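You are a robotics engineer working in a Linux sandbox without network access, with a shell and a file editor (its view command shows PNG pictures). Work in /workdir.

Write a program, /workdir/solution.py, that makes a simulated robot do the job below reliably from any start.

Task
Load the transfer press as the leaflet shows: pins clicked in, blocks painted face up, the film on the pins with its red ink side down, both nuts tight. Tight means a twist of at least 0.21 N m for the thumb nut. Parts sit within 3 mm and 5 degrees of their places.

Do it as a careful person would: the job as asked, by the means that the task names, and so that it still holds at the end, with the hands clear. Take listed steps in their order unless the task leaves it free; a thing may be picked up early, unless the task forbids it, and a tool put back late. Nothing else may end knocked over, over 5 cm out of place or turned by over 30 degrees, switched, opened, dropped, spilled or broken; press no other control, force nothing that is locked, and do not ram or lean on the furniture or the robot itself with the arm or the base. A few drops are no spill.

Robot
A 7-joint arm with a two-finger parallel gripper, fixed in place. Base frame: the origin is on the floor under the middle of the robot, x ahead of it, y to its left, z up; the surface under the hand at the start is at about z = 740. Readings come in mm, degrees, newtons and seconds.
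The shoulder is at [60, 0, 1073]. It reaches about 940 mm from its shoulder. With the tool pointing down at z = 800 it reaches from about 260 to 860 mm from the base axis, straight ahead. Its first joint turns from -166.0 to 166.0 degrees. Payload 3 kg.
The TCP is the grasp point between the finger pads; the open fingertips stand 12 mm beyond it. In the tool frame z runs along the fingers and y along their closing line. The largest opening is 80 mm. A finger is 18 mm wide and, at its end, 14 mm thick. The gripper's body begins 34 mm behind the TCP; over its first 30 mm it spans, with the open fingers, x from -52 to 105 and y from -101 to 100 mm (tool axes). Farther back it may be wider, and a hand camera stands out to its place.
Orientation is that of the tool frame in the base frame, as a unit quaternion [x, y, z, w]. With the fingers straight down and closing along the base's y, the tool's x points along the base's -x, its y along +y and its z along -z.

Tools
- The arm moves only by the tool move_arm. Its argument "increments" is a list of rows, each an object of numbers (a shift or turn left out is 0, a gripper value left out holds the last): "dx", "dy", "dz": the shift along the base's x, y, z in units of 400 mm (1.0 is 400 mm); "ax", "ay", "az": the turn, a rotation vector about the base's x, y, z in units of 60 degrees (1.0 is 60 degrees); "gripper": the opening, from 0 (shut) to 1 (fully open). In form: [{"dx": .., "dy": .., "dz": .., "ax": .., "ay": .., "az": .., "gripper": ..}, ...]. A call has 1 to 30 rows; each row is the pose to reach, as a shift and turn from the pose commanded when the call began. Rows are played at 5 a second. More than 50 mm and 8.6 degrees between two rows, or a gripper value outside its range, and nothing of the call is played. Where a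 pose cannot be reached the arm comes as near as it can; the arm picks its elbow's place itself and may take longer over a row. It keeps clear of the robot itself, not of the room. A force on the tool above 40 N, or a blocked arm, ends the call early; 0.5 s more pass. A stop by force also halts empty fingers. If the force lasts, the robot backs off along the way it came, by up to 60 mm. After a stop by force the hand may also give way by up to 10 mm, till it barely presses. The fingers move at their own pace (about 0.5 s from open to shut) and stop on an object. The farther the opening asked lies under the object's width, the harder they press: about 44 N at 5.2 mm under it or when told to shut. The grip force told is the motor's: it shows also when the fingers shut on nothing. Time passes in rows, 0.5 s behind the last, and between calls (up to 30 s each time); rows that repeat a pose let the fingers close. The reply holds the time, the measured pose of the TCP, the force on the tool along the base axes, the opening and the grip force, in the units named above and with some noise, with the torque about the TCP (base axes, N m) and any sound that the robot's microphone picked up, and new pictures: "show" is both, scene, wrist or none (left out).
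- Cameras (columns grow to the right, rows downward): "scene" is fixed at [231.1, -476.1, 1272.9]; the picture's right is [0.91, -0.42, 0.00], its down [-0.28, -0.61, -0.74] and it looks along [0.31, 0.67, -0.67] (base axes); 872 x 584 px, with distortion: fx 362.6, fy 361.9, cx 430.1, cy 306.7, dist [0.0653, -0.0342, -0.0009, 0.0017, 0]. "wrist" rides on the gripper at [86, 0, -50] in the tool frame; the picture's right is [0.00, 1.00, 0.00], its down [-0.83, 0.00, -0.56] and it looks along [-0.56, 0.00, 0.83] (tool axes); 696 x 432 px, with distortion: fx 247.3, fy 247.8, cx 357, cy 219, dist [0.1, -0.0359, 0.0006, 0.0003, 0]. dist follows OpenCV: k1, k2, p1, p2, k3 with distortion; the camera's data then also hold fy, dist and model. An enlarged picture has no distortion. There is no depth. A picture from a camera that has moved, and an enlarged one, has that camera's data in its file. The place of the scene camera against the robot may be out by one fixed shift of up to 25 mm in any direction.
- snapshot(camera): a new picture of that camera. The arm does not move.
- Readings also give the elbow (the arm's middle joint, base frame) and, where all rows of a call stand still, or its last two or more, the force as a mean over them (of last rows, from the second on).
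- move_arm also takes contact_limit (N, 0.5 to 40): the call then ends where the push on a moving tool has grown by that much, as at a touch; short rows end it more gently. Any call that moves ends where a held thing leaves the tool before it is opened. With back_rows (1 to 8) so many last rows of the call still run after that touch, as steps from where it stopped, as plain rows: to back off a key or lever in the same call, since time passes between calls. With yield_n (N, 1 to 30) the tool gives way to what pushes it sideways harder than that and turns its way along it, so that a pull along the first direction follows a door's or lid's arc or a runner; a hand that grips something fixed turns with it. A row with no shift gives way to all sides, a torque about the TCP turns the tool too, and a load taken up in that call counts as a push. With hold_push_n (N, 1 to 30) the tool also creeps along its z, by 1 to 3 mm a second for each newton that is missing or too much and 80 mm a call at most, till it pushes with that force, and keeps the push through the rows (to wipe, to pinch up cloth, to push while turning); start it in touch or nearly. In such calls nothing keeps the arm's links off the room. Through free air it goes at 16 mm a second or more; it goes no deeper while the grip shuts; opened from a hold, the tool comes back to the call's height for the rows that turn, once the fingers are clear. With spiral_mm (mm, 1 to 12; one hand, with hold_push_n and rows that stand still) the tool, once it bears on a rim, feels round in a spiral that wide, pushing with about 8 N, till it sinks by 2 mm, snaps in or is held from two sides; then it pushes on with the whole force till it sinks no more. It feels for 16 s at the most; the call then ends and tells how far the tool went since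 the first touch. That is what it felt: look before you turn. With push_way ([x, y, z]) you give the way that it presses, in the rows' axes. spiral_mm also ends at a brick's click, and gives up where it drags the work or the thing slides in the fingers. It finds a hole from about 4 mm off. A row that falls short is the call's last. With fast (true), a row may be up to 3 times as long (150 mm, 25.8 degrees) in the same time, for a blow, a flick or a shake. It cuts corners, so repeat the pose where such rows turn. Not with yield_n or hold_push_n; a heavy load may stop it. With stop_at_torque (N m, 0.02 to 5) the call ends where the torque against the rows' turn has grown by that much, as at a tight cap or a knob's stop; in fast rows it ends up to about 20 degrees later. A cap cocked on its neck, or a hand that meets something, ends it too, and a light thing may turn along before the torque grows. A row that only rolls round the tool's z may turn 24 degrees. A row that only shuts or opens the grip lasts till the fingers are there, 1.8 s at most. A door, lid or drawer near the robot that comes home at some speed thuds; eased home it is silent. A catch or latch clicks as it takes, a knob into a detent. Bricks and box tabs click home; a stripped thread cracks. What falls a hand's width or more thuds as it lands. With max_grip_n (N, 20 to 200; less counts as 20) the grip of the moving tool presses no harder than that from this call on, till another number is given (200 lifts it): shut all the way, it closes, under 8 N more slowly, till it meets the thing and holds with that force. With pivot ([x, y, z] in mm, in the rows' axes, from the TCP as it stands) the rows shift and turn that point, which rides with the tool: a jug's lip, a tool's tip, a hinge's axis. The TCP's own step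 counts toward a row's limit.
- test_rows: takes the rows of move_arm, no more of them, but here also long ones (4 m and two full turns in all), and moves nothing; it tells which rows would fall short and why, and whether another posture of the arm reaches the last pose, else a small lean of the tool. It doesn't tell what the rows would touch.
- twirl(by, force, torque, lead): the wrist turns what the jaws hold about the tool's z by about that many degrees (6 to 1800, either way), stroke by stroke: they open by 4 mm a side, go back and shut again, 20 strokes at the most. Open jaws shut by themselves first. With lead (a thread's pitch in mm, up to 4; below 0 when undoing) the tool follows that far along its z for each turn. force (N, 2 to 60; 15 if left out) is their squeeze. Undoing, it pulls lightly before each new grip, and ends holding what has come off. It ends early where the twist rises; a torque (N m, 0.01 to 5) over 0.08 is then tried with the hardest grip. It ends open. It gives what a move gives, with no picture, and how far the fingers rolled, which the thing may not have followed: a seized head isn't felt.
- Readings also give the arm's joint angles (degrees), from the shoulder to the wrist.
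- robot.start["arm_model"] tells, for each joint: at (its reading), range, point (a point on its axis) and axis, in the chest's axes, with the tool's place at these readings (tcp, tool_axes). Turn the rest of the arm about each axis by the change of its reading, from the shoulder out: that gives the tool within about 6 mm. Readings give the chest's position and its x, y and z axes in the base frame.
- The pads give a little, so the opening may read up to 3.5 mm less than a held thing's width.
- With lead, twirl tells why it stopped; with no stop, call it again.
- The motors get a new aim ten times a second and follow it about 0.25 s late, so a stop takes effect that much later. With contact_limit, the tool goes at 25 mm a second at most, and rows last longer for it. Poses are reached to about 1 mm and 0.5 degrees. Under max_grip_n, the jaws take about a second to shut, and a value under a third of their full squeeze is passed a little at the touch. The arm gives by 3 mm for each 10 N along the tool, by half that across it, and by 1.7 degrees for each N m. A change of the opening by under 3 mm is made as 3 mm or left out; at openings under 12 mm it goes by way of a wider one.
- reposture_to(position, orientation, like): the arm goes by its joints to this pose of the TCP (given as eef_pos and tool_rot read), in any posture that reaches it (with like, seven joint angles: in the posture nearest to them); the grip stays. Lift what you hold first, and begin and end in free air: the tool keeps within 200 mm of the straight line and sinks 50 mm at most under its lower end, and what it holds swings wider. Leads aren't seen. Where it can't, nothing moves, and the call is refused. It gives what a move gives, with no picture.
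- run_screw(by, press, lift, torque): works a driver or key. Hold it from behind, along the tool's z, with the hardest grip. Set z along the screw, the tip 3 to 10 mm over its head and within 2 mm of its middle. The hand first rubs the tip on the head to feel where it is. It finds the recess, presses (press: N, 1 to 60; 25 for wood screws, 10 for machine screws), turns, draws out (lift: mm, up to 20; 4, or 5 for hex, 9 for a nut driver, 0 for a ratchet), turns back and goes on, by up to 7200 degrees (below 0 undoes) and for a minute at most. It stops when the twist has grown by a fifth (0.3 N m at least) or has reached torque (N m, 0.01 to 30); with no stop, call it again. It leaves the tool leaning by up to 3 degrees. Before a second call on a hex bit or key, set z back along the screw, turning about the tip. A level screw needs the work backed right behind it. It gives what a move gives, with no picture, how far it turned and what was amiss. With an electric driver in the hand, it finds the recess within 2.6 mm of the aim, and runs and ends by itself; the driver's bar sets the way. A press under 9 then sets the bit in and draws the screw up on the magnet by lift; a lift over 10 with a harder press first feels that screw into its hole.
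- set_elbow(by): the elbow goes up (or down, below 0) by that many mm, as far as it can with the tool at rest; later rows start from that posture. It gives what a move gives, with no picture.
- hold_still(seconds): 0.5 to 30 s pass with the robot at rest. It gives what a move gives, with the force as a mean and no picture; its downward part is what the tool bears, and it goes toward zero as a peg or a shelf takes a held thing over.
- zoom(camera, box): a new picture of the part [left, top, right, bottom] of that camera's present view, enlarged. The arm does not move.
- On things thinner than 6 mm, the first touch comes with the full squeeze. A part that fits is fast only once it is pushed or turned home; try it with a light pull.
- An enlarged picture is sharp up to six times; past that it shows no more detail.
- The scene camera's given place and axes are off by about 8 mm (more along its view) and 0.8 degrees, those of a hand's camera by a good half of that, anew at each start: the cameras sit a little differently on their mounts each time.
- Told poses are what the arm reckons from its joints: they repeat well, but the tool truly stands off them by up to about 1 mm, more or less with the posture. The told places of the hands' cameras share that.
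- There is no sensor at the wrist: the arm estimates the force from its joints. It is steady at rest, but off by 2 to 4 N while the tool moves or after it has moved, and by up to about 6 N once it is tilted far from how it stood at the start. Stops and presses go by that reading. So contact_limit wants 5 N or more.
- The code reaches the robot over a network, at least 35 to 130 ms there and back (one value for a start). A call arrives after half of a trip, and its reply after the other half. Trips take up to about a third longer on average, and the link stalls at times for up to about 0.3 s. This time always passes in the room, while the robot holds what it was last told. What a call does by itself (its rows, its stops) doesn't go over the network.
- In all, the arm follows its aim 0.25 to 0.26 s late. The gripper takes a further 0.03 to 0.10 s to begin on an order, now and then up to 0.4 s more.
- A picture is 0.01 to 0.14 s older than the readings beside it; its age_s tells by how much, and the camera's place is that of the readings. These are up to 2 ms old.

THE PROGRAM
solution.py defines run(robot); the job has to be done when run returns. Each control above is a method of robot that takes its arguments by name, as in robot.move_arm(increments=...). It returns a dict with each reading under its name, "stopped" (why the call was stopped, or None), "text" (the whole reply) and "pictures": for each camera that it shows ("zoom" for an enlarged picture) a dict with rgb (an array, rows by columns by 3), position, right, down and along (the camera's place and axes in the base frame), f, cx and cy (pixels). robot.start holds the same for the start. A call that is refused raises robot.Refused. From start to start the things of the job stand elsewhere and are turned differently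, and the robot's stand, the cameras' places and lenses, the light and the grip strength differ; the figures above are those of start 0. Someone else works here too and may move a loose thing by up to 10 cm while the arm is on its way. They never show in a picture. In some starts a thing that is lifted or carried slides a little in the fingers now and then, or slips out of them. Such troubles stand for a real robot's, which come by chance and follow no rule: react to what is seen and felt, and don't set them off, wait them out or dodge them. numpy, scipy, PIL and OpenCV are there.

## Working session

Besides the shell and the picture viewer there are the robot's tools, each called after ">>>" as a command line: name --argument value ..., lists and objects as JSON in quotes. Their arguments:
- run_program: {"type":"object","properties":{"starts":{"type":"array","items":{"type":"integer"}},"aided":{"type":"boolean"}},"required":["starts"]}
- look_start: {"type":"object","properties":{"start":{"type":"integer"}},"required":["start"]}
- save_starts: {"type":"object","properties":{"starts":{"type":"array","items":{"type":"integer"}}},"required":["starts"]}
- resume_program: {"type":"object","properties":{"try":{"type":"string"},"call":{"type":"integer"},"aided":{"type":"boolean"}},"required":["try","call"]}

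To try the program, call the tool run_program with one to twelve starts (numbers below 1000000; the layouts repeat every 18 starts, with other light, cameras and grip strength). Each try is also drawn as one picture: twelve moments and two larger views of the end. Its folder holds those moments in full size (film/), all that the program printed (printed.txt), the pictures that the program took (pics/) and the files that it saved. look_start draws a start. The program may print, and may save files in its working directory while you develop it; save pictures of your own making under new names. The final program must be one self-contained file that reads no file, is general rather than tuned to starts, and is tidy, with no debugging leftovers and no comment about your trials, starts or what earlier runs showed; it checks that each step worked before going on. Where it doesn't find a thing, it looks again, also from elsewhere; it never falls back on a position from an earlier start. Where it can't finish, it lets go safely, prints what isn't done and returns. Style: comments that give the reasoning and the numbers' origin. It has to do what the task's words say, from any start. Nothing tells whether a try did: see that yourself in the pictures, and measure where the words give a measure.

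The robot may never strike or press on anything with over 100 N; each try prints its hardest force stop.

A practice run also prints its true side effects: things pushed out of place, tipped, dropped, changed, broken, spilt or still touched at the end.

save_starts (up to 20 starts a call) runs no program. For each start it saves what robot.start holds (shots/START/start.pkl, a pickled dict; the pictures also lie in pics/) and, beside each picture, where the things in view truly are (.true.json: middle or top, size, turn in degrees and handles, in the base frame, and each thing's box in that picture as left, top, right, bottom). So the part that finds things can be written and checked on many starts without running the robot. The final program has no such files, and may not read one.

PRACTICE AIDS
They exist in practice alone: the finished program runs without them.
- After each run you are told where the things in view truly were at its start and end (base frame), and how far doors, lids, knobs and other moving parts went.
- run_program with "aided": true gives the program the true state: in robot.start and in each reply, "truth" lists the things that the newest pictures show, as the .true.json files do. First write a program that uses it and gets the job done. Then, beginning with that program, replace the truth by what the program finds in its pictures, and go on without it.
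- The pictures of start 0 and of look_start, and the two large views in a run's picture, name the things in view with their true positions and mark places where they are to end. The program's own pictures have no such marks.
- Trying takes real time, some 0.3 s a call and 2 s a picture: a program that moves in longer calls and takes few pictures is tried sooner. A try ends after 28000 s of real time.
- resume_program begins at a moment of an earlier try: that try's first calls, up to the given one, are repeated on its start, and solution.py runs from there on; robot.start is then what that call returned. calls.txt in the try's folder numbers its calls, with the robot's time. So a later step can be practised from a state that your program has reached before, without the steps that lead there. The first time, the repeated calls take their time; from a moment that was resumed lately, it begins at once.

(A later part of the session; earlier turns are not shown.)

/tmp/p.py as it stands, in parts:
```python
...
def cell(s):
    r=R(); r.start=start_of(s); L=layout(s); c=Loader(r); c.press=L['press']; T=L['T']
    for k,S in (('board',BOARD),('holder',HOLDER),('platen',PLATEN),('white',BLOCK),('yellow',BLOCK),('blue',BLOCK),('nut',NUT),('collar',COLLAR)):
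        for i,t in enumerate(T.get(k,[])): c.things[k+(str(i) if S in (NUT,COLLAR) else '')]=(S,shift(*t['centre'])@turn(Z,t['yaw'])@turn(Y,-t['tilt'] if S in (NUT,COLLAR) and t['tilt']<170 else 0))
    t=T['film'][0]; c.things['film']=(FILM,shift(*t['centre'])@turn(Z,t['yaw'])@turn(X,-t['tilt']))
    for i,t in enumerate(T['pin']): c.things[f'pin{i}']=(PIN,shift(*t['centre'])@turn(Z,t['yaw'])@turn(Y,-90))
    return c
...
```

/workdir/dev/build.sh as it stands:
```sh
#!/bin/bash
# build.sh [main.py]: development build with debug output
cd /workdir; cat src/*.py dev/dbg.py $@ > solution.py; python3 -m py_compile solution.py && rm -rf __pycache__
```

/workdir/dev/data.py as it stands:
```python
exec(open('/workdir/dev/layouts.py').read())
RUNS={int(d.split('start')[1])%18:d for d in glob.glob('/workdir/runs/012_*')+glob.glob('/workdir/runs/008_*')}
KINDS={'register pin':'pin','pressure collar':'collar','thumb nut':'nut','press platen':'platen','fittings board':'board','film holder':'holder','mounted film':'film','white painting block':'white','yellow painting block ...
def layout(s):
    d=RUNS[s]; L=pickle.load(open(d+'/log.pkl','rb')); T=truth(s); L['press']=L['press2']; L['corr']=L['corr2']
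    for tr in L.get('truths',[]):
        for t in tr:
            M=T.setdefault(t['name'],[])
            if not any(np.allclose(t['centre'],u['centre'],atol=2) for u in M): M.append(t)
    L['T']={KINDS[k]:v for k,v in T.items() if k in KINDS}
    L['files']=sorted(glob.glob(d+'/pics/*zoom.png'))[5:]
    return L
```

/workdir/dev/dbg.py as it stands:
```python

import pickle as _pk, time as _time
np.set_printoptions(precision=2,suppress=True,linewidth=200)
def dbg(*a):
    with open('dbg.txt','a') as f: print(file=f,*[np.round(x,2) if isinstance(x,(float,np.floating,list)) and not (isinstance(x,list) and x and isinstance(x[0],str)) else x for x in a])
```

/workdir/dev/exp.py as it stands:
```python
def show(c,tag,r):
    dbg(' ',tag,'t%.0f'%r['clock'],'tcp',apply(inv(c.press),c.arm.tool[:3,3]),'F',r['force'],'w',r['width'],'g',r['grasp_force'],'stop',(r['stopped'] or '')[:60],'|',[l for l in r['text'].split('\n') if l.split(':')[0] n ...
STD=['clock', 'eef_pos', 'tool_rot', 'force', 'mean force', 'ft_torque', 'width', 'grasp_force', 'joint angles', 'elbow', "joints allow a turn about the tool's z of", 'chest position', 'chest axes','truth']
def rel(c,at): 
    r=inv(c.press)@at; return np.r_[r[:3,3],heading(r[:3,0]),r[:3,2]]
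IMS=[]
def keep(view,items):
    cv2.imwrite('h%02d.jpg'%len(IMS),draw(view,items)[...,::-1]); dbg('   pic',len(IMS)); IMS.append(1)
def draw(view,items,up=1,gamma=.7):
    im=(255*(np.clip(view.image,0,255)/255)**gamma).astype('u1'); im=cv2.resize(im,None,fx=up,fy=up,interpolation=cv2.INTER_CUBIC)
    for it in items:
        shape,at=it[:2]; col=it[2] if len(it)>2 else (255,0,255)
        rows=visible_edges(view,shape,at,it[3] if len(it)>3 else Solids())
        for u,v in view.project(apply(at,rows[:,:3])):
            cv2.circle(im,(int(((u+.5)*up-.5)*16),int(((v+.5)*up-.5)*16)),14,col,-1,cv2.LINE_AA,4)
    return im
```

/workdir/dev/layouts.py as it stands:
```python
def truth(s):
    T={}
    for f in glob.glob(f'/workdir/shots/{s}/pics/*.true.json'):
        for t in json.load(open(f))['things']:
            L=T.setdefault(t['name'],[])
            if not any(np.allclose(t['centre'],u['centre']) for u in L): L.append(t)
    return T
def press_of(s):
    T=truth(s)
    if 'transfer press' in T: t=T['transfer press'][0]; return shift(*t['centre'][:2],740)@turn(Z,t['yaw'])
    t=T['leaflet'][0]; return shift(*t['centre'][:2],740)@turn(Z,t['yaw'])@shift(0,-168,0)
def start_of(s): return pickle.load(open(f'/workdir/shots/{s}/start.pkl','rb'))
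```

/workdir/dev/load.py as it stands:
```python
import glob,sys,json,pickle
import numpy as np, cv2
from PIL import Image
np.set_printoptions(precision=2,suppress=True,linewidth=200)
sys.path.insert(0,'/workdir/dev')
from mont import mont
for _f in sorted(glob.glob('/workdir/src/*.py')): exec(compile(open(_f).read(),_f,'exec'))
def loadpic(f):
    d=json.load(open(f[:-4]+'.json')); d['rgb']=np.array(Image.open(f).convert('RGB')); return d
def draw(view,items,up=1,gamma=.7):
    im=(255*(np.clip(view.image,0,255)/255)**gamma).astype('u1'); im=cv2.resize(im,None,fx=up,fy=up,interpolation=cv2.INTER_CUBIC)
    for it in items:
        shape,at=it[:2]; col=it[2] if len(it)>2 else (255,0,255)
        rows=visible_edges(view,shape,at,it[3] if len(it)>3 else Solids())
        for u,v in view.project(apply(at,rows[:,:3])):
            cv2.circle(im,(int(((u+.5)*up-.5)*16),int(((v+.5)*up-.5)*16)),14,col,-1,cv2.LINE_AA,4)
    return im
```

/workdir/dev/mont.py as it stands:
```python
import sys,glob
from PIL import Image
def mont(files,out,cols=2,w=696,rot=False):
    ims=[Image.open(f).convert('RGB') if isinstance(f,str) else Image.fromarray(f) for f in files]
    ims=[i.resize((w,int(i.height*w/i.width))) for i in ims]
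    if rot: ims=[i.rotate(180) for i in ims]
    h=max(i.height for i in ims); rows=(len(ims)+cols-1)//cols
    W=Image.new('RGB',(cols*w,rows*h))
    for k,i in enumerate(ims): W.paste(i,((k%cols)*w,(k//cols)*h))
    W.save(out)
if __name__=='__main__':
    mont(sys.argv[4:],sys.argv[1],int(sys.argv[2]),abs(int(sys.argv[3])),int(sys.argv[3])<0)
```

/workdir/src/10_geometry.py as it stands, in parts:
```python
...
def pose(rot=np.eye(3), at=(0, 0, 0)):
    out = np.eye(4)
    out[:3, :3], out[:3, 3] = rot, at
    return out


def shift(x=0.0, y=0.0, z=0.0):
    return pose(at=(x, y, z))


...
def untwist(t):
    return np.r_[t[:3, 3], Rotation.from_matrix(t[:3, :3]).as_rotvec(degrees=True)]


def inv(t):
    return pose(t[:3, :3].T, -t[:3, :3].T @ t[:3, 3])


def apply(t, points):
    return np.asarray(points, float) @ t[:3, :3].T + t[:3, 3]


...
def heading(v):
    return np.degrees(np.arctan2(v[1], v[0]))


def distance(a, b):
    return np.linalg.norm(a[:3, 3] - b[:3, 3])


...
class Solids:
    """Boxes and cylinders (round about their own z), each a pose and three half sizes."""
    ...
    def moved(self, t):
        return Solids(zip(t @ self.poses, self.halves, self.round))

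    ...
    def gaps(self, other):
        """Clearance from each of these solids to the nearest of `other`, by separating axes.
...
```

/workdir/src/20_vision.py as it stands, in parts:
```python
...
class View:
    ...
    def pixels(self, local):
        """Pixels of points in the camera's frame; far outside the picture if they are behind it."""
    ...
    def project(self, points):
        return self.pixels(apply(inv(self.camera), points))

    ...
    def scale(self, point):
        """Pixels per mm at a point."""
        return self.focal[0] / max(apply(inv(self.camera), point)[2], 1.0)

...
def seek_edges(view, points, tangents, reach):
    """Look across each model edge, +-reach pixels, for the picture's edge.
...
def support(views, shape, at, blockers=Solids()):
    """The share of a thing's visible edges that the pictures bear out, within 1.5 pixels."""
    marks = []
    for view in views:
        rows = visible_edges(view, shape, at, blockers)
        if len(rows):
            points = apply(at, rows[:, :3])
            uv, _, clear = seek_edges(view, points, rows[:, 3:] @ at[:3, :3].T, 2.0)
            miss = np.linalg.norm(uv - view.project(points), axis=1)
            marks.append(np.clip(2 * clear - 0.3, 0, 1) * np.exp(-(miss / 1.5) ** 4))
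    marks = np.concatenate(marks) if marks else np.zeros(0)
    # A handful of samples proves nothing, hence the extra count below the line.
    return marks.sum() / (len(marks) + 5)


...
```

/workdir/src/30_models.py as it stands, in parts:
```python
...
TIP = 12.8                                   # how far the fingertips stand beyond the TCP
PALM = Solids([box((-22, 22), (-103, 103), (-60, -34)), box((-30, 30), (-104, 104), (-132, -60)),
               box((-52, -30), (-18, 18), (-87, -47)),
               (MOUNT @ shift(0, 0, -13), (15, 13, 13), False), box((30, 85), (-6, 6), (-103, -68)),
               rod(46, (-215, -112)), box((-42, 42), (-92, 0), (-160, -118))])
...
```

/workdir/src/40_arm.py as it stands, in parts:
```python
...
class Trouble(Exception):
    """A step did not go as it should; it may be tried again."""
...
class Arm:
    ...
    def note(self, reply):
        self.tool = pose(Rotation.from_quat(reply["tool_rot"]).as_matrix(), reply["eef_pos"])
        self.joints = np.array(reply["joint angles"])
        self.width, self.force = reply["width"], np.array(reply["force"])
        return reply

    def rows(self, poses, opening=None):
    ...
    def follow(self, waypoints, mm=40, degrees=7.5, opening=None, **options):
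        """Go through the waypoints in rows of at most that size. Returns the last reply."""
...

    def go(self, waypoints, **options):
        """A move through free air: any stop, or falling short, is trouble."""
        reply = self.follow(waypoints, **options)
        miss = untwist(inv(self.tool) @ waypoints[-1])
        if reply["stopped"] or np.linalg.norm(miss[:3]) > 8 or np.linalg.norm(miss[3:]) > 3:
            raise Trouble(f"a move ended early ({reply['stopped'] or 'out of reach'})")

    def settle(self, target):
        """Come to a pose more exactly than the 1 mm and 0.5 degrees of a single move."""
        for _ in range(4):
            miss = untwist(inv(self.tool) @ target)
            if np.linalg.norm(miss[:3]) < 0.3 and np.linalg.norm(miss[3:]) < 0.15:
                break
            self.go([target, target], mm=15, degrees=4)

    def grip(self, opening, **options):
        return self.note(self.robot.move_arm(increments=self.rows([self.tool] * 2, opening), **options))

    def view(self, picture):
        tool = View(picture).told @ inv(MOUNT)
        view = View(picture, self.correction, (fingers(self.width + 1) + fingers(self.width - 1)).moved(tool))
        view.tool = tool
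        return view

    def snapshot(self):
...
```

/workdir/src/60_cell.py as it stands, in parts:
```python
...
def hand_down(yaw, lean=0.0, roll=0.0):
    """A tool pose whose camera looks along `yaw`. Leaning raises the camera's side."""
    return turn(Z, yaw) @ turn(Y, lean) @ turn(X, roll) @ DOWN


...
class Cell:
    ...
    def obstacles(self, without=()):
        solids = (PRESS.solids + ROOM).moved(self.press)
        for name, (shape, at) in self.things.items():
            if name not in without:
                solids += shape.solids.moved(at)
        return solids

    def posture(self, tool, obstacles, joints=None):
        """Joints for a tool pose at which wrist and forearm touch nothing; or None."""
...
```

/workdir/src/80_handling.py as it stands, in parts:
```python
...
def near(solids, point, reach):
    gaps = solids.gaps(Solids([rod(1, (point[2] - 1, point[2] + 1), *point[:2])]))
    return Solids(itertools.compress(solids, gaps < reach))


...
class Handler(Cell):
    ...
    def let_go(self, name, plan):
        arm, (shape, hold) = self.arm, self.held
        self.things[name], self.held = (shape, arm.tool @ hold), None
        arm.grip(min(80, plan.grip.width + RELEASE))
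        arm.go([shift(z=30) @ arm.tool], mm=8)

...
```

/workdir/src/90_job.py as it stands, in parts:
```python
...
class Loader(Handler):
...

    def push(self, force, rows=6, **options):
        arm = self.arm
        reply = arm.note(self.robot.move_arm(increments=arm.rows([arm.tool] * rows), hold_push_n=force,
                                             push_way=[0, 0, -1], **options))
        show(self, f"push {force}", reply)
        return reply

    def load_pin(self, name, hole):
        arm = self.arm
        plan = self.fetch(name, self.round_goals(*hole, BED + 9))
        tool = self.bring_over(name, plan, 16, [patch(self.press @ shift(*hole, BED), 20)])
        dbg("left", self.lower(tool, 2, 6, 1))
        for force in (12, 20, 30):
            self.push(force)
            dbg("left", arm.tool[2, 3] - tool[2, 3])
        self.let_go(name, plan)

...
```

View /tmp/top.png

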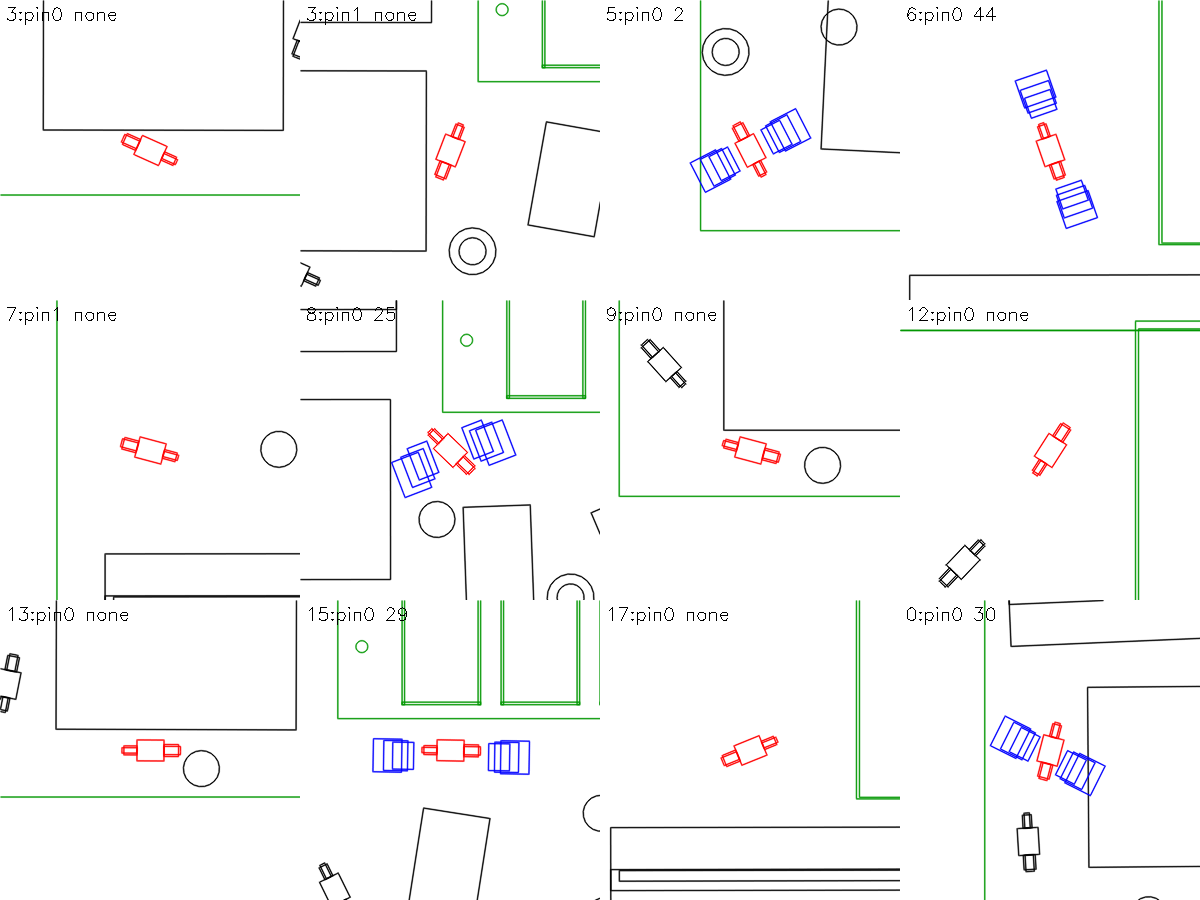

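```bash
cd /workdir; cat > /tmp/q.py <<'E'
import sys; A=sys.argv[1:]; sys.argv=sys.argv[:1]
__name__='x'; exec(open('/tmp/p.py').read())
for a in A:
    s,n=a.split(':'); c=cell(int(s)); at=c.things[n][1]; O=c.obstacles([n]); Oh=Solids(x for x in near(O,at[:3,3],400) if x[0][2,3]>735)
    print(a,apply(inv(c.press),at[:3,3]).round(),round(heading((inv(c.press)@at)[:3,2])))
    out=[]
    for skew in range(-90,90,10):
        best=(-99,)
        for flip,lean in itertools.product((0,180),range(-28,53,8)):
            yaw=heading(at[:3,2])+skew+flip
            t=pose(hand_down(yaw,lean)[:3,:3],at[:3,3]); t[2,3]=741.5+TIP*np.cos(np.radians(lean))+9*abs(np.sin(np.radians(lean)))
            g=min(PALM.moved(shift(z=z)@t).gaps(Oh).min() for z in (0,15,30))
            if g>best[0] and c.posture(t,O) is not None: best=(round(g),flip,lean)
        out.append('%d:%s'%(skew,'/'.join(map(str,best))))
    print('   ',*out)
E
python3 /tmp/q.py 12:pin0 12:pin1 17:pin0 7:pin1 6:pin0 4:pin1
```

```text
12:pin0 [-269.  185.    7.] -123
    -90:-21/180/4 -80:-22/180/12 -70:-25/180/12 -60:-25/180/4 -50:-20/0/52 -40:-24/0/12 -30:-20/0/12 -20:-21/0/4 -10:-34/180/-4 0:-45/180/-4 10:-49/0/4 20:-50/0/4 30:-44/180/12 40:-48/180/4 50:-39/0/-4 60:-30/0/-4 70:-21/0/-4 80:-23/0/4
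12:pin1 [-327.  110.    7.] 46
    -90:29/0/-20 -80:21/180/20 -70:17/180/36 -60:13/180/52 -50:5/180/52 -40:0/0/4 -30:-1/0/4 -20:1/0/4 -10:15/0/20 0:19/0/20 10:24/180/-4 20:11/180/-4 30:6/180/-4 40:9/180/-4 50:12/0/28 60:15/180/-28 70:21/180/-28 80:27/180/-20
17:pin0 [-283.  103.    7.] 22
    -90:-22/180/44 -80:-11/180/44 -70:-1/180/36 -60:2/180/44 -50:-2/180/52 -40:-11/180/52 -30:-18/180/52 -20:-25/0/-4 -10:-26/0/4 0:-25/0/4 10:-20/0/4 20:-4/0/20 30:-3/180/-20 40:4/180/-4 50:0/180/4 60:-10/180/4 70:-22/180/4 80:-31/180/20
7:pin1 [-338.  113.    7.] -15
    -90:-99 -80:-99 -70:-99 -60:-99 -50:-64/0/44 -40:-99 -30:-99 -20:-99 -10:-99 0:-99 10:-99 20:-99 30:-99 40:-99 50:-99 60:-99 70:-99 80:-56/180/52
6:pin0 [-284.  134.    7.] 109
    -90:6/0/4 -80:10/0/4 -70:9/0/4 -60:-3/180/-4 -50:-15/180/-4 -40:-27/180/-4 -30:-34/180/-4 -20:-32/0/4 -10:-34/0/4 0:-34/0/4 10:-31/0/4 20:-25/180/-4 30:-14/0/4 40:-1/180/-4 50:7/180/-4 60:5/180/-4 70:7/180/4 80:6/180/4
4:pin1 [-288.  145.    7.] 34
    -90:-32/0/4 -80:-27/180/-4 -70:-21/180/-4 -60:-5/0/4 -50:11/0/4 -40:14/0/4 -30:14/0/-4 -20:13/0/-4 -10:14/0/-4 0:18/0/-4 10:4/0/-4 20:-9/0/-4 30:-22/0/-4 40:-28/0/-4 50:-30/0/-4 60:-30/180/4 70:-34/180/4 80:-35/180/4
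```

```bash
cd /workdir; cat > /tmp/q.py <<'E'
exec(open('dev/load.py').read()); exec(open('dev/data.py').read())
for s in (4,6,7,12,17):
    P=layout(s)['press']; print(s,[apply(inv(P),t['centre']).round() for t in truth(s)['register pin']],[ (k,apply(inv(P),v[0]['centre']).round()) for k,v in layout(s)['T'].items() if k in('film','holder','board')])
E
python3 /tmp/q.py
```

```text
4 [array([-375., -141.,    7.]), array([-288.,  145.,    7.])] [('film', array([-273.,   15.,   83.])), ('board', array([-250., -115.,    8.])), ('holder', array([-273.,   12.,   16.]))]
6 [array([-284.,  134.,    7.]), array([-375., -201.,    7.])] [('film', array([-272.,   18.,   83.])), ('board', array([-258., -100.,    8.])), ('holder', array([-272.,   16.,   16.]))]
7 [array([  -9., -124.,    7.])] [('film', array([-262.,   12.,   83.])), ('board', array([-238., -128.,    8.])), ('holder', array([-262.,    9.,   16.]))]
12 [array([-269.,  185.,    7.]), array([-327.,  110.,    7.])] [('film', array([-263.,    5.,   83.])), ('board', array([-249., -113.,    8.])), ('holder', array([-263.,    3.,   16.]))]
17 [array([-283.,  103.,    7.]), array([-154., -100.,    7.])] [('film', array([-270.,   20.,   83.])), ('holder', array([-270.,   17.,   16.])), ('board', array([-257., -110.,    8.]))]
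```

>>> look_start --start 7

```text
clock: 0.0
eef_pos: [26.1, 527.1, 1014.5]
tool_rot: [-0.001, 1.0, 0.0, -0.001]
force: [0.0, 0.0, 0.0]
ft_torque: [0.0, 0.0, 0.0]
width: 80.0
grasp_force: 0.1
joint angles: [91.6, 0.4, 2.1, 126.9, 0.1, 52.7, 93.5]
elbow: [55.0, 84.1, 1388.1]
chest position: [-0.2, 0.1, 1072.9]
chest axes: [[1.0, 0.0, 0.0], [0.0, 1.0, 0.0], [0.0, 0.0, 1.0]]
pictures: runs/015_start7/pics/000_scene.png, runs/015_start7/pics/000_wrist.png
```

```bash
cd /workdir; python3 dev/mont.py /tmp/m.png 2 800 runs/015_start7/pics/000_scene.png runs/015_start7/pics/000_wrist.png runs/012_start25/pics/036_zoom.png runs/012_start25/pics/040_zoom.png; cat runs/012_start25/printed.txt | head
```

```text
(no output)
```

View /tmp/m.png

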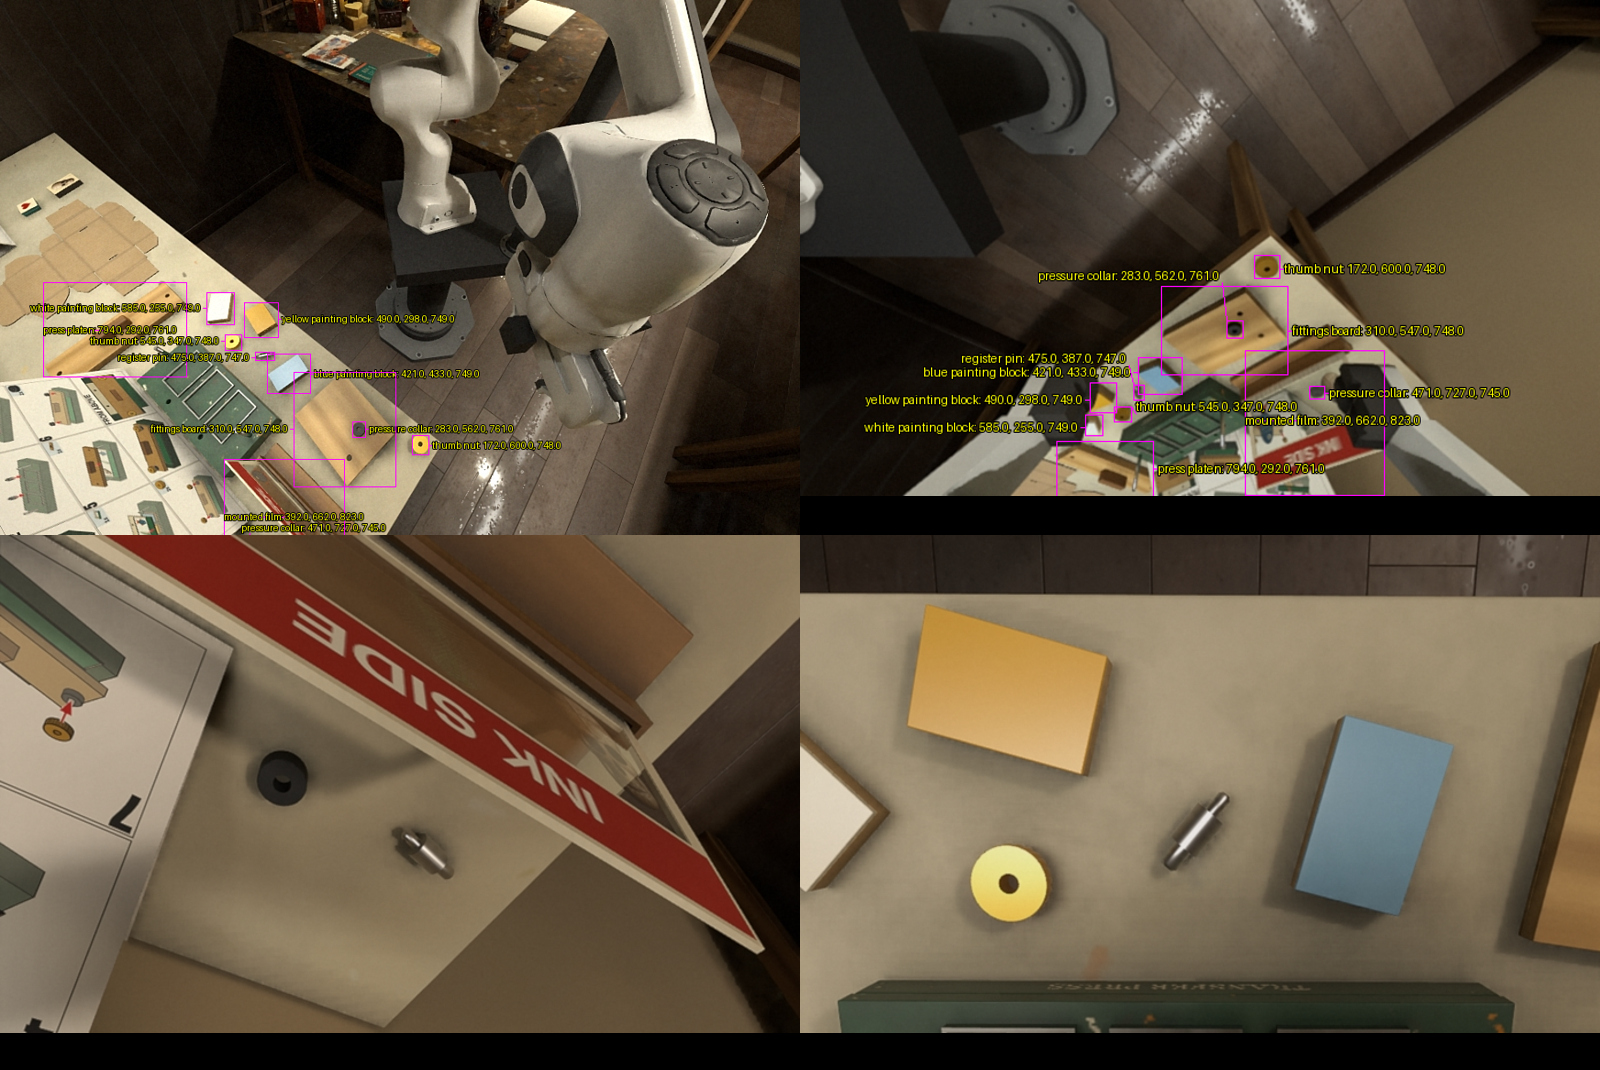

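```bash
cd /workdir; dev/build.sh dev/exp.py dev/main_exp.py
```

```text
(no output)
```

>>> run_program --starts '[1]' --aided true

```text
start 1: the program crashed; ended at 89 s after 49 calls; force stops 0; side effects: none; picture: runs/016_start1/film.png
truly, at the start (base frame, mm): white painting block middle [502.0, 427.0, 749.0], turned -14.0 degrees; yellow painting block middle [397.0, 460.0, 749.0], turned -5.0 degrees; blue painting block middle [222.0, 405.0, 749.0], turned -3.0 degrees; pressure collar middle [16.0, 463.0, 761.0], turned -140.0 degrees; pressure collar middle [62.0, 438.0, 761.0], turned 163.0 degrees; mounted film middle [48.0, 603.0, 823.0], turned 0.0 degrees; press platen middle [622.0, 665.0, 761.0], turned 74.0 degrees; register pin middle [-48.0, 418.0, 747.0], turned 15.0 degrees; thumb nut middle [172.0, 483.0, 748.0], turned -68.0 degrees; register pin middle [-63.0, 489.0, 747.0], turned -124.0 degrees; thumb nut middle [294.0, 426.0, 748.0], turned 154.0 degrees; fittings board middle [73.0, 478.0, 748.0], turned 0.0 degrees; film holder middle [48.0, 600.0, 756.0], turned 0.0 degrees; transfer press middle [320.0, 584.0, 789.0], turned 0.0 degrees; leaflet middle [320.0, 752.0, 873.0], turned 0.0 degrees
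truly, at the end (base frame, mm): white painting block middle [502.0, 427.0, 749.0], turned -14.0 degrees; yellow painting block middle [397.0, 460.0, 749.0], turned -5.0 degrees; blue painting block middle [222.0, 405.0, 749.0], turned -3.0 degrees; mounted film middle [48.0, 603.0, 823.0], turned 0.0 degrees; press platen middle [622.0, 665.0, 761.0], turned 74.0 degrees; register pin middle [270.0, 628.0, 788.0], turned -101.0 degrees; register pin middle [-63.0, 489.0, 747.0], turned -124.0 degrees; thumb nut middle [294.0, 426.0, 748.0], turned 154.0 degrees; transfer press middle [320.0, 584.0, 789.0], turned 0.0 degrees; leaflet middle [320.0, 752.0, 873.0], turned 0.0 degrees; film holder middle [48.0, 600.0, 756.0], turned 0.0 degrees; fittings board middle [73.0, 478.0, 748.0], turned 0.0 degrees
truly, parts that move: brown mailer left inner wall turns from 90 (shut) to 0 (open) degrees: -0 at the start, -0 to -0 on the way, -0 at the end
Traceback (most recent call last):
  File "solution.py", line 1388, in run
    for i in (0,1): c.load_pin(f'pin{i}',PIN_HOLES[i])
                    ~~~~~~~~~~^^^^^^^^^^^^^^^^^^^^^^^^
  File "solution.py", line 1304, in load_pin
    self.let_go(name, plan)
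    ~~~~~~~~~~~^^^^^^^^^^^^
  File "solution.py", line 1266, in let_go
    arm.go([shift(z=30) @ arm.tool], mm=8)
    ~~~~~~^^^^^^^^^^^^^^^^^^^^^^^^^^^^^^^^
  File "solution.py", line 644, in go
    raise Trouble(f"a move ended early ({reply['stopped'] or 'out of reach'})")
<run_path>.Trouble: a move ended early (out of reach)
```

```bash
cd /workdir; cut -c1-260 runs/016_start1/dbg.txt
```

```text
calibrated [320.42 584.22 740.04  -0.     0.     0.07] [ 0.36 -2.4   1.85  0.45  0.64  0.13] [0.79 0.85 0.87 0.83 0.85 0.89]
  per view [-0.25 -0.01 -0.16 -0.15 -0.2   0.31  0.07  0.14 -0.06  0.19 -0.01 -0.13 -0.14 -0.05  0.27 -0.07  0.08 -0.12]
examine pin0 0.38 [-368.58 -164.58    6.93   59.89   -0.95   -0.31   -0.  ]
   pic 0
pick pin0 [-368.58 -164.58    6.93   59.89   -0.95   -0.31   -0.  ] tool [-379.04 -167.99   14.86   18.08    0.87    0.28   -0.41] cost 22.0 open 25.0
confirm pin0 0.69 -2.58 [ 0.19 -0.17 -0.04]
   pic 1
  lower t54 tcp [-379.04 -167.63   14.94] F [-0.6  1.3  0.1] w 24.8 g 0.1 stop  | []
  grip t55 tcp [-379.04 -167.63   14.94] F [-0.6  1.3 -0.1] w 12.8 g 38.6 stop  | []
  lift t57 tcp [-378.95 -167.73   30.24] F [ 1.3 -0.8 -0.3] w 12.8 g 38.7 stop  | []
held pin0 0.59 28 [-0.59 -0.43  0.26] [-0.07 -0.    0.45]
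   pic 2
press seen 0.7 [0.14 0.14 0.19]
  lower t80 tcp [-50.48  36.14  68.87] F [1.3 1.6 1.6] w 12.8 g 39.2 stop stopped in row 12: the force on the tool changed by as much  | []
left 8.19
  push 12 t82 tcp [-50.48  36.24  64.47] F [ 1.1 -2.  10.9] w 12.8 g 39.1 stop  | []
left 3.79
  push 20 t83 tcp [-50.58  36.34  60.17] F [-2.1 -3.9 20.6] w 12.8 g 39.3 stop  | ['heard: snap']
left -0.51
  push 30 t85 tcp [-50.48  37.44  56.17] F [-2.7 -4.1 29.1] w 12.8 g 38.7 stop  | []
left -4.51
```

```bash
cd /workdir; python3 dev/mont.py /tmp/m.png 3 620 runs/016_start1/h0*.jpg; ls -la runs/016_start1/pics | head -5; python3 -c "
from PIL import Image; print(Image.open('runs/016_start1/h00.jpg').size)"
```

```text
total 4644
drwxr-xr-x 2 agent agent   4096 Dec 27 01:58 .
drwxr-xr-x 4 agent agent   4096 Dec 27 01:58 ..
-rw-r--r-- 1 agent agent    271 Jan  1  1970 000_scene.json
-rw-r--r-- 1 agent agent 840577 Jan  1  1970 000_scene.png
(696, 434)
```

View /tmp/m.png

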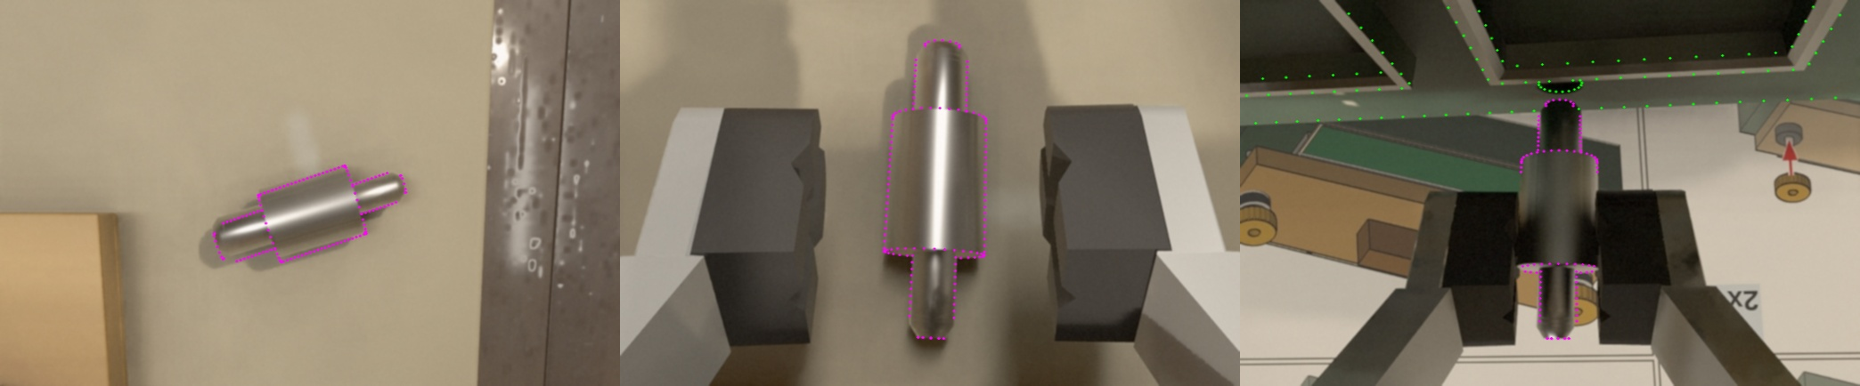

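```bash
cd /workdir; python3 - <<'E'
s=open('src/40_arm.py').read()
a=s.index("    def go(self"); b=s.index("    def settle")
s=s[:a]+'''    def go(self, waypoints, **options):
        """A move through free air: any stop, or falling short, is trouble."""
        reply = self.follow(waypoints, **options)
        # Rows count from the commanded pose, which after a push lies deeper than the hand was.
        if not reply["stopped"] and 3 < distance(self.tool, waypoints[-1]) < 20:
            reply = self.follow(waypoints[-1:], mm=10)
        miss = untwist(inv(self.tool) @ waypoints[-1])
        if reply["stopped"] or np.linalg.norm(miss[:3]) > 5 or np.linalg.norm(miss[3:]) > 3:
            raise Trouble(f"a move ended early ({reply['stopped'] or 'out of reach'})")

    def push(self, force, rows=6, **options):
        """Bear straight down with that force for so many rows."""
        return self.note(self.robot.move_arm(increments=self.rows([self.tool] * rows), hold_push_n=force,
                                             push_way=[0, 0, -1], **options))

    def relieve(self):
        """Stop bearing down, or the hand would jump ahead when the fingers open."""
        for _ in range(3):
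            if self.force[2] < 3.5:
                break
            # The arm gives by about 0.4 mm for each newton.
            self.follow([shift(z=0.35 * self.force[2]) @ self.tool] * 2, mm=5)

'''+s[b:]
open('src/40_arm.py','w').write(s)
s=open('src/20_vision.py').read()
s=s.replace('''            uv, _, clear = seek_edges(view, points, rows[:, 3:] @ at[:3, :3].T, 2.0)
            miss = np.linalg.norm(uv - view.project(points), axis=1)
            marks.append(np.clip(2 * clear - 0.3, 0, 1) * np.exp(-(miss / 1.5) ** 4))''','''            slack = max(1.5, 0.4 * view.scale(at[:3, 3]))
            uv, _, clear = seek_edges(view, points, rows[:, 3:] @ at[:3, :3].T, 1.3 * slack)
            miss = np.linalg.norm(uv - view.project(points), axis=1)
            marks.append(np.clip(2 * clear - 0.3, 0, 1) * np.exp(-(miss / slack) ** 4))''').replace("within 1.5 pixels.","within 1.5 pixels or 0.4 mm.")
open('src/20_vision.py','w').write(s)
s=open('src/90_job.py').read()
a=s.index("    def push(self"); b=s.index("    def load_pin")
s=s[:a]+s[b:]
s=s.replace('''        for force in (12, 20, 30):
            self.push(force)
            dbg("left", arm.tool[2, 3] - tool[2, 3])
''','''        for force in (16, 22, 30):
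            reply = arm.push(force)
            show(self, "push", reply)
            dbg("left", arm.tool[2, 3] - tool[2, 3])
            if "snap" in reply["text"]:
                break
''')
open('src/90_job.py','w').write(s)
s=open('src/80_handling.py').read()
s=s.replace('''        self.things[name], self.held = (shape, arm.tool @ hold), None
''','''        arm.relieve()
        self.things[name], self.held = (shape, arm.tool @ hold), None
''')
open('src/80_handling.py','w').write(s)
E
dev/build.sh dev/exp.py dev/main_exp.py
```

```text
(no output)
```

>>> run_program --starts '[1]' --aided true

```text
start 1: the program ran to its end; ended at 438 s after 278 calls; force stops 0; side effects: tp film is still touched; picture: runs/017_start1/film.png
truly, at the start (base frame, mm): white painting block middle [502.0, 427.0, 749.0], turned -14.0 degrees; yellow painting block middle [397.0, 460.0, 749.0], turned -5.0 degrees; blue painting block middle [222.0, 405.0, 749.0], turned -3.0 degrees; pressure collar middle [16.0, 463.0, 761.0], turned -140.0 degrees; pressure collar middle [62.0, 438.0, 761.0], turned 163.0 degrees; mounted film middle [48.0, 603.0, 823.0], turned 0.0 degrees; press platen middle [622.0, 665.0, 761.0], turned 74.0 degrees; register pin middle [-48.0, 418.0, 747.0], turned 15.0 degrees; thumb nut middle [172.0, 483.0, 748.0], turned -68.0 degrees; register pin middle [-63.0, 489.0, 747.0], turned -124.0 degrees; thumb nut middle [294.0, 426.0, 748.0], turned 154.0 degrees; fittings board middle [73.0, 478.0, 748.0], turned 0.0 degrees; film holder middle [48.0, 600.0, 756.0], turned 0.0 degrees; transfer press middle [320.0, 584.0, 789.0], turned 0.0 degrees; leaflet middle [320.0, 752.0, 873.0], turned 0.0 degrees
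truly, at the end (base frame, mm): white painting block middle [254.0, 573.0, 789.0], turned 0.0 degrees; yellow painting block middle [320.0, 574.0, 789.0], turned 0.0 degrees; blue painting block middle [386.0, 573.0, 789.0], turned 1.0 degrees; pressure collar middle [16.0, 463.0, 761.0], turned -140.0 degrees; pressure collar middle [62.0, 438.0, 761.0], turned 163.0 degrees; mounted film middle [320.0, 573.0, 844.0], turned -1.0 degrees; press platen middle [622.0, 665.0, 761.0], turned 74.0 degrees; register pin middle [270.0, 628.0, 789.0], turned -107.0 degrees; thumb nut middle [172.0, 483.0, 748.0], turned -68.0 degrees; register pin middle [370.0, 628.0, 789.0], turned -96.0 degrees; thumb nut middle [294.0, 426.0, 748.0], turned 154.0 degrees; transfer press middle [320.0, 584.0, 789.0], turned 0.0 degrees; leaflet middle [320.0, 752.0, 873.0], turned 0.0 degrees; fittings board middle [73.0, 478.0, 748.0], turned 0.0 degrees; film holder middle [48.0, 600.0, 756.0], turned 0.0 degrees; brown mailer left inner wall middle [724.0, 517.0, 741.0], turned to -0.0 degrees (shut 90.0, open 0.0)
truly, parts that move: brown mailer left inner wall turns from 90 (shut) to 0 (open) degrees: -0 at the start, -0 to -0 on the way, -0 at the end; brown mailer left wall top turns from 90 (shut) to 0 (open) degrees: -0 at the start, -0 to -0 on the way, -0 at the end; brown mailer left outer wall turns from 90 (shut) to 0 (open) degrees: -0 at the start, -0 to -0 on the way, -0 at the end; brown mailer left back ear turns from 90 (shut) to 0 (open) degrees: 0 at the start, 0 to 0 on the way, 0 at the end; brown mailer left front ear turns from 90 (shut) to 0 (open) degrees: -0 at the start, -0 to -0 on the way, -0 at the end
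```

```bash
cd /workdir; grep -v '^   pic' runs/017_start1/dbg.txt | cut -c1-200 | sed 's/stopped in row/row/; s/: the force on the tool changed by as much//'
```

```text
calibrated [320.27 584.23 740.    -0.     0.    -0.03] [ 0.89 -2.51  1.82  0.44  0.52  0.21] [0.79 0.88 0.89 0.83 0.85 0.9 ]
  per view [-0.1  -0.06 -0.14  0.07  0.02  0.13  0.02  0.02  0.01  0.01  0.05  0.03 -0.15 -0.16  0.35  0.07  0.04 -0.03]
examine pin0 0.42 [-367.47 -164.23    6.97   64.05    0.95    0.33    0.  ]
pick pin0 [-367.47 -164.23    6.97   64.05    0.95    0.33    0.  ] tool [-367.47 -164.24   15.86   19.01   -0.2    -0.07   -0.98] cost 4.0 open 25.0
confirm pin0 0.41 1.9 [-0.9  -1.03  0.08]
  lower t57 tcp [-368.49 -165.11   16.07] F [ 0.2 -0.2  0.6] w 24.8 g 0.0 stop  | []
  grip t59 tcp [-368.39 -165.21   15.97] F [ 0.2 -0.1  0.7] w 12.6 g 39.1 stop  | []
  lift t60 tcp [-368.49 -165.31   30.77] F [ 0.4  0.6 -1.1] w 12.6 g 38.9 stop  | []
put down pin0 [123.   -47.    47.   -86.73  -0.    -1.     0.  ] tool [123.   -47.    55.89 -90.    -0.     0.21  -0.98] 32.47
held pin0 0.64 28 [-0.09 17.86 -0.23] [ 6.46 -0.11 -0.24]
  lower t79 tcp [122.15 -44.18  58.1 ] F [ 0.5  0.5 -0.4] w 12.6 g 38.8 stop row 15  | []
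examine pin0 0.78 [121.51 -38.95  46.96  64.05  -0.01   1.     0.  ]
pick pin0 [121.51 -38.95  46.96  64.05  -0.01   1.     0.  ] tool [121.56 -42.95  54.26  90.77   0.     0.    -1.  ] cost 4.0 open 25.0
confirm pin0 0.83 -0.14 [ 0.04 -0.62  0.02]
  lower t108 tcp [120.85 -43.48  54.2 ] F [-0.5 -0.2  0.8] w 24.8 g 0.0 stop  | []
  grip t109 tcp [121.35 -43.48  54.5 ] F [-0.7 -0.1  1.4] w 12.8 g 38.8 stop  | []
  lift t111 tcp [120.95 -43.48  69.1 ] F [ 1.3 -0.1  0.3] w 12.8 g 39.1 stop  | []
put down pin0 [123.   -47.    47.   -76.76   0.17  -0.98   0.  ] tool [122.31 -43.06  54.3  -80.     0.     0.    -1.  ] 61.24
held pin0 0.86 1 [ 0.    0.23 -0.02] [-0.26 -0.02  0.17]
  lower t130 tcp [122.95 -43.18  54.2 ] F [-0.9 -0.3 -0.4] w 12.8 g 39.1 stop row 15  | []
examine pin0 0.79 [123.3  -46.86  46.97  64.05   0.18  -0.98  -0.  ]
pick pin0 [123.3  -46.86  46.97  64.05   0.18  -0.98  -0.  ] tool [125.25 -57.69  54.9  100.21  -0.16   0.9   -0.41] cost 22.0 open 25.0
confirm pin0 0.83 -0.11 [ 0.    0.3  -0.04]
  lower t157 tcp [125.15 -57.28  55.2 ] F [-0.3  0.6 -0.2] w 25.0 g 0.0 stop  | []
  grip t158 tcp [125.15 -57.28  55.  ] F [-0.2  0.3  0.1] w 12.8 g 39.7 stop  | []
  lift t159 tcp [124.35 -57.28  70.1 ] F [ 0.1 -0.5 -0.5] w 12.8 g 38.6 stop  | []
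held pin0 0.77 1 [-0.03 -0.39  0.01] [-0.78  0.01 -0.2 ]
press seen 0.76 [0.07 0.31 0.16]
  lower t178 tcp [-50.59  35.94  64.5 ] F [ 0.7  1.  -0.5] w 12.8 g 38.7 stop row 17  | []
left 4.91
  push t180 tcp [-50.49  36.24  59.3 ] F [ 1.1 -4.2 15.6] w 12.8 g 39.1 stop  | ['heard: snap']
left -0.29
examine pin1 0.4 [-384.3   -93.45    6.97   64.05    0.49    0.87    0.  ]
pick pin1 [-384.3   -93.45    6.97   64.05    0.49    0.87    0.  ] tool [-384.3   -93.45   15.86 -119.14   -0.1    -0.18   -0.98] cost 4.0 open 25.0
confirm pin1 0.79 -5.13 [ 1.84 -0.8  -0.05]
  lower t216 tcp [-382.23  -94.62   15.17] F [ 0.5 -0.3  1. ] w 25.0 g 0.1 stop  | []
  grip t218 tcp [-382.13  -94.52   15.17] F [ 0.5 -0.2  0.7] w 12.6 g 38.9 stop  | []
  lift t219 tcp [-382.03  -95.02   30.57] F [0.4 0.9 0.2] w 12.6 g 38.8 stop  | []
put down pin1 [123.   -47.    47.   -47.4    0.64  -0.77   0.  ] tool [123.   -47.    55.89 130.    -0.13   0.16  -0.98] 35.05
held pin1 0.85 1 [ 0.03  0.69 -0.14] [ 0.44 -0.01 -0.18]
  lower t236 tcp [123.15 -46.48  55.4 ] F [-0.2 -0.1  0.5] w 12.6 g 39.4 stop row 15  | []
examine pin1 0.72 [123.39 -45.39  46.97  64.05   0.64  -0.77  -0.  ]
pick pin1 [123.39 -45.39  46.97  64.05   0.64  -0.77  -0.  ] tool [130.45 -53.82  54.9  129.99  -0.59   0.7   -0.41] cost 22.0 open 25.0
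confirm pin1 0.76 -0.04 [-0.31 -0.03 -0.03]
  lower t264 tcp [129.75 -53.88  54.8 ] F [0.4 1.5 1.4] w 24.8 g 0.2 stop  | []
  grip t265 tcp [129.75 -53.88  54.8 ] F [0.4 1.2 1.1] w 12.8 g 39.1 stop  | []
  lift t267 tcp [129.35 -53.88  70.  ] F [0.2 1.1 0.1] w 12.8 g 38.6 stop  | []
held pin1 0.88 1 [-0.  -0.2  0. ] [-0.85 -0.05 -0.19]
press seen 0.81 [-0.09  0.2   0.11]
  lower t285 tcp [50.91 35.79 65.8 ] F [ 0.6 -0.1 -0.9] w 12.8 g 39.2 stop row 14  | []
left 6.42
  push t286 tcp [51.01 37.29 59.1 ] F [ 0.2 -2.1  9.4] w 12.8 g 39.2 stop  | ['heard: snap']
left -0.28
examine white 0.93 [ 181.94 -157.06    8.85  166.17   -0.     -0.      1.  ]
pick white [ 181.94 -157.06    8.85  166.17   -0.     -0.      1.  ] tool [ 177.09 -155.86   20.65  -13.83    0.      0.     -1.  ] cost 5.0 open 80
confirm white 0.85 -0.01 [-0.22  0.05 -0.17]
  lower t309 tcp [ 177.4  -156.15   20.49] F [-1.3  0.   0.6] w 80.0 g 0.1 stop  | []
  grip t310 tcp [ 177.4  -156.05   20.49] F [-1.4 -0.1  0.5] w 69.1 g 39.1 stop  | []
  lift t311 tcp [ 176.8  -156.15   35.69] F [-0.4 -0.6 -0.8] w 69.1 g 39.1 stop  | []
held white 0.84 1 [-0.02  0.41  0.02] [ 0.14 -0.05 -0.06]
press seen 0.76 [-0.27 -0.06 -0.03]
  lower t325 tcp [-71.17 -10.57  64.49] F [-1.3 -0.3  0.8] w 69.1 g 39.1 stop row 13  | []
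left 3.74
examine yellow 0.51 [  77.67 -124.69    8.98  174.75   -0.     -0.      1.  ]
pick yellow [  77.67 -124.69    8.98  174.75   -0.     -0.      1.  ] tool [  77.67 -124.69   20.78  -95.25    0.      0.     -1.  ] cost 0.0 open 55.8
confirm yellow 0.89 -0.08 [-0.39  0.3   0.03]
  lower t344 tcp [  77.19 -124.3    21.09] F [ 0.   0.2 -0.1] w 56.1 g 0.0 stop  | []
  grip t346 tcp [  77.19 -124.4    21.09] F [ 0.   0.1 -0.3] w 44.3 g 38.7 stop  | []
  lift t347 tcp [  77.39 -124.5    35.99] F [-1.1 -0.7  0.7] w 44.3 g 39.0 stop  | []
held yellow 0.83 1 [-0.01  0.12 -0.2 ] [-0.15  0.04  0.14]
press seen 0.78 [-0.13  0.11  0.13]
  lower t361 tcp [ -0.07 -10.84  61.3 ] F [-0.1 -0.3  0.7] w 44.1 g 38.8 stop row 16  | []
left -0.04
examine blue 0.65 [ -98.43 -179.06    8.95  177.01   -0.     -0.      1.  ]
pick blue [ -98.43 -179.06    8.95  177.01   -0.     -0.      1.  ] tool [ -93.43 -179.33   20.75   -2.99    0.      0.     -1.  ] cost 5.0 open 80
confirm blue 0.91 0.08 [ 0.27 -0.21 -0.04]
  lower t379 tcp [ -93.49 -178.98   20.38] F [-1.2 -0.1  1. ] w 80.0 g 0.0 stop  | []
  grip t380 tcp [ -93.59 -179.28   20.38] F [-0.5 -0.7  0.6] w 69.1 g 38.9 stop  | []
  lift t382 tcp [ -93.79 -179.68   36.18] F [-0.6  0.  -0.5] w 69.1 g 38.9 stop  | []
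held blue 0.87 1 [-0.23  0.51  0.07] [-0.04 -0.12  0.13]
press seen 0.73 [-0.42 -0.09 -0.05]
  lower t396 tcp [ 70.63 -10.9   60.7 ] F [-1.4 -0.5  4.2] w 69.1 g 38.9 stop  | []
left 0.19
examine film 0.92 [-271.87   18.78   83.01   -0.03    0.      1.     -0.04]
pick film [-271.87   18.78   83.01   -0.03    0.      1.     -0.04] tool [-231.87   21.26  145.96  178.65   -0.5    -0.03   -0.87] cost 0.0 open 22
confirm film 0.91 0.04 [ 0.   -0.82  0.01]
  lower t424 tcp [-231.89   20.64  145.49] F [-0.4  0.3  0.5] w 22.3 g 0.0 stop  | []
  grip t425 tcp [-231.89   20.54  145.39] F [-0.7  0.3  0.5] w 1.5 g 38.8 stop  | []
  lift t428 tcp [-232.49   21.74  175.89] F [-0.3  0.4  0.1] w 1.5 g 39.3 stop  | []
held film 0.94 1 [-0.17  0.34  0.03] [ 0.06  0.24 -0.1 ]
held film 0.87 1 [-0.07  0.27 -0.08] [ 0.04  0.09 -0.06]
press seen 0.78 [-0.09 -0.09 -0.03]
```

```bash
cd /workdir; ls runs/017_start1/h*.jpg | tail -4; python3 dev/mont.py /tmp/m.png 2 900 $(ls runs/017_start1/h*.jpg | tail -4)
```

```text
runs/017_start1/h24.jpg
runs/017_start1/h25.jpg
runs/017_start1/h26.jpg
runs/017_start1/h27.jpg
```

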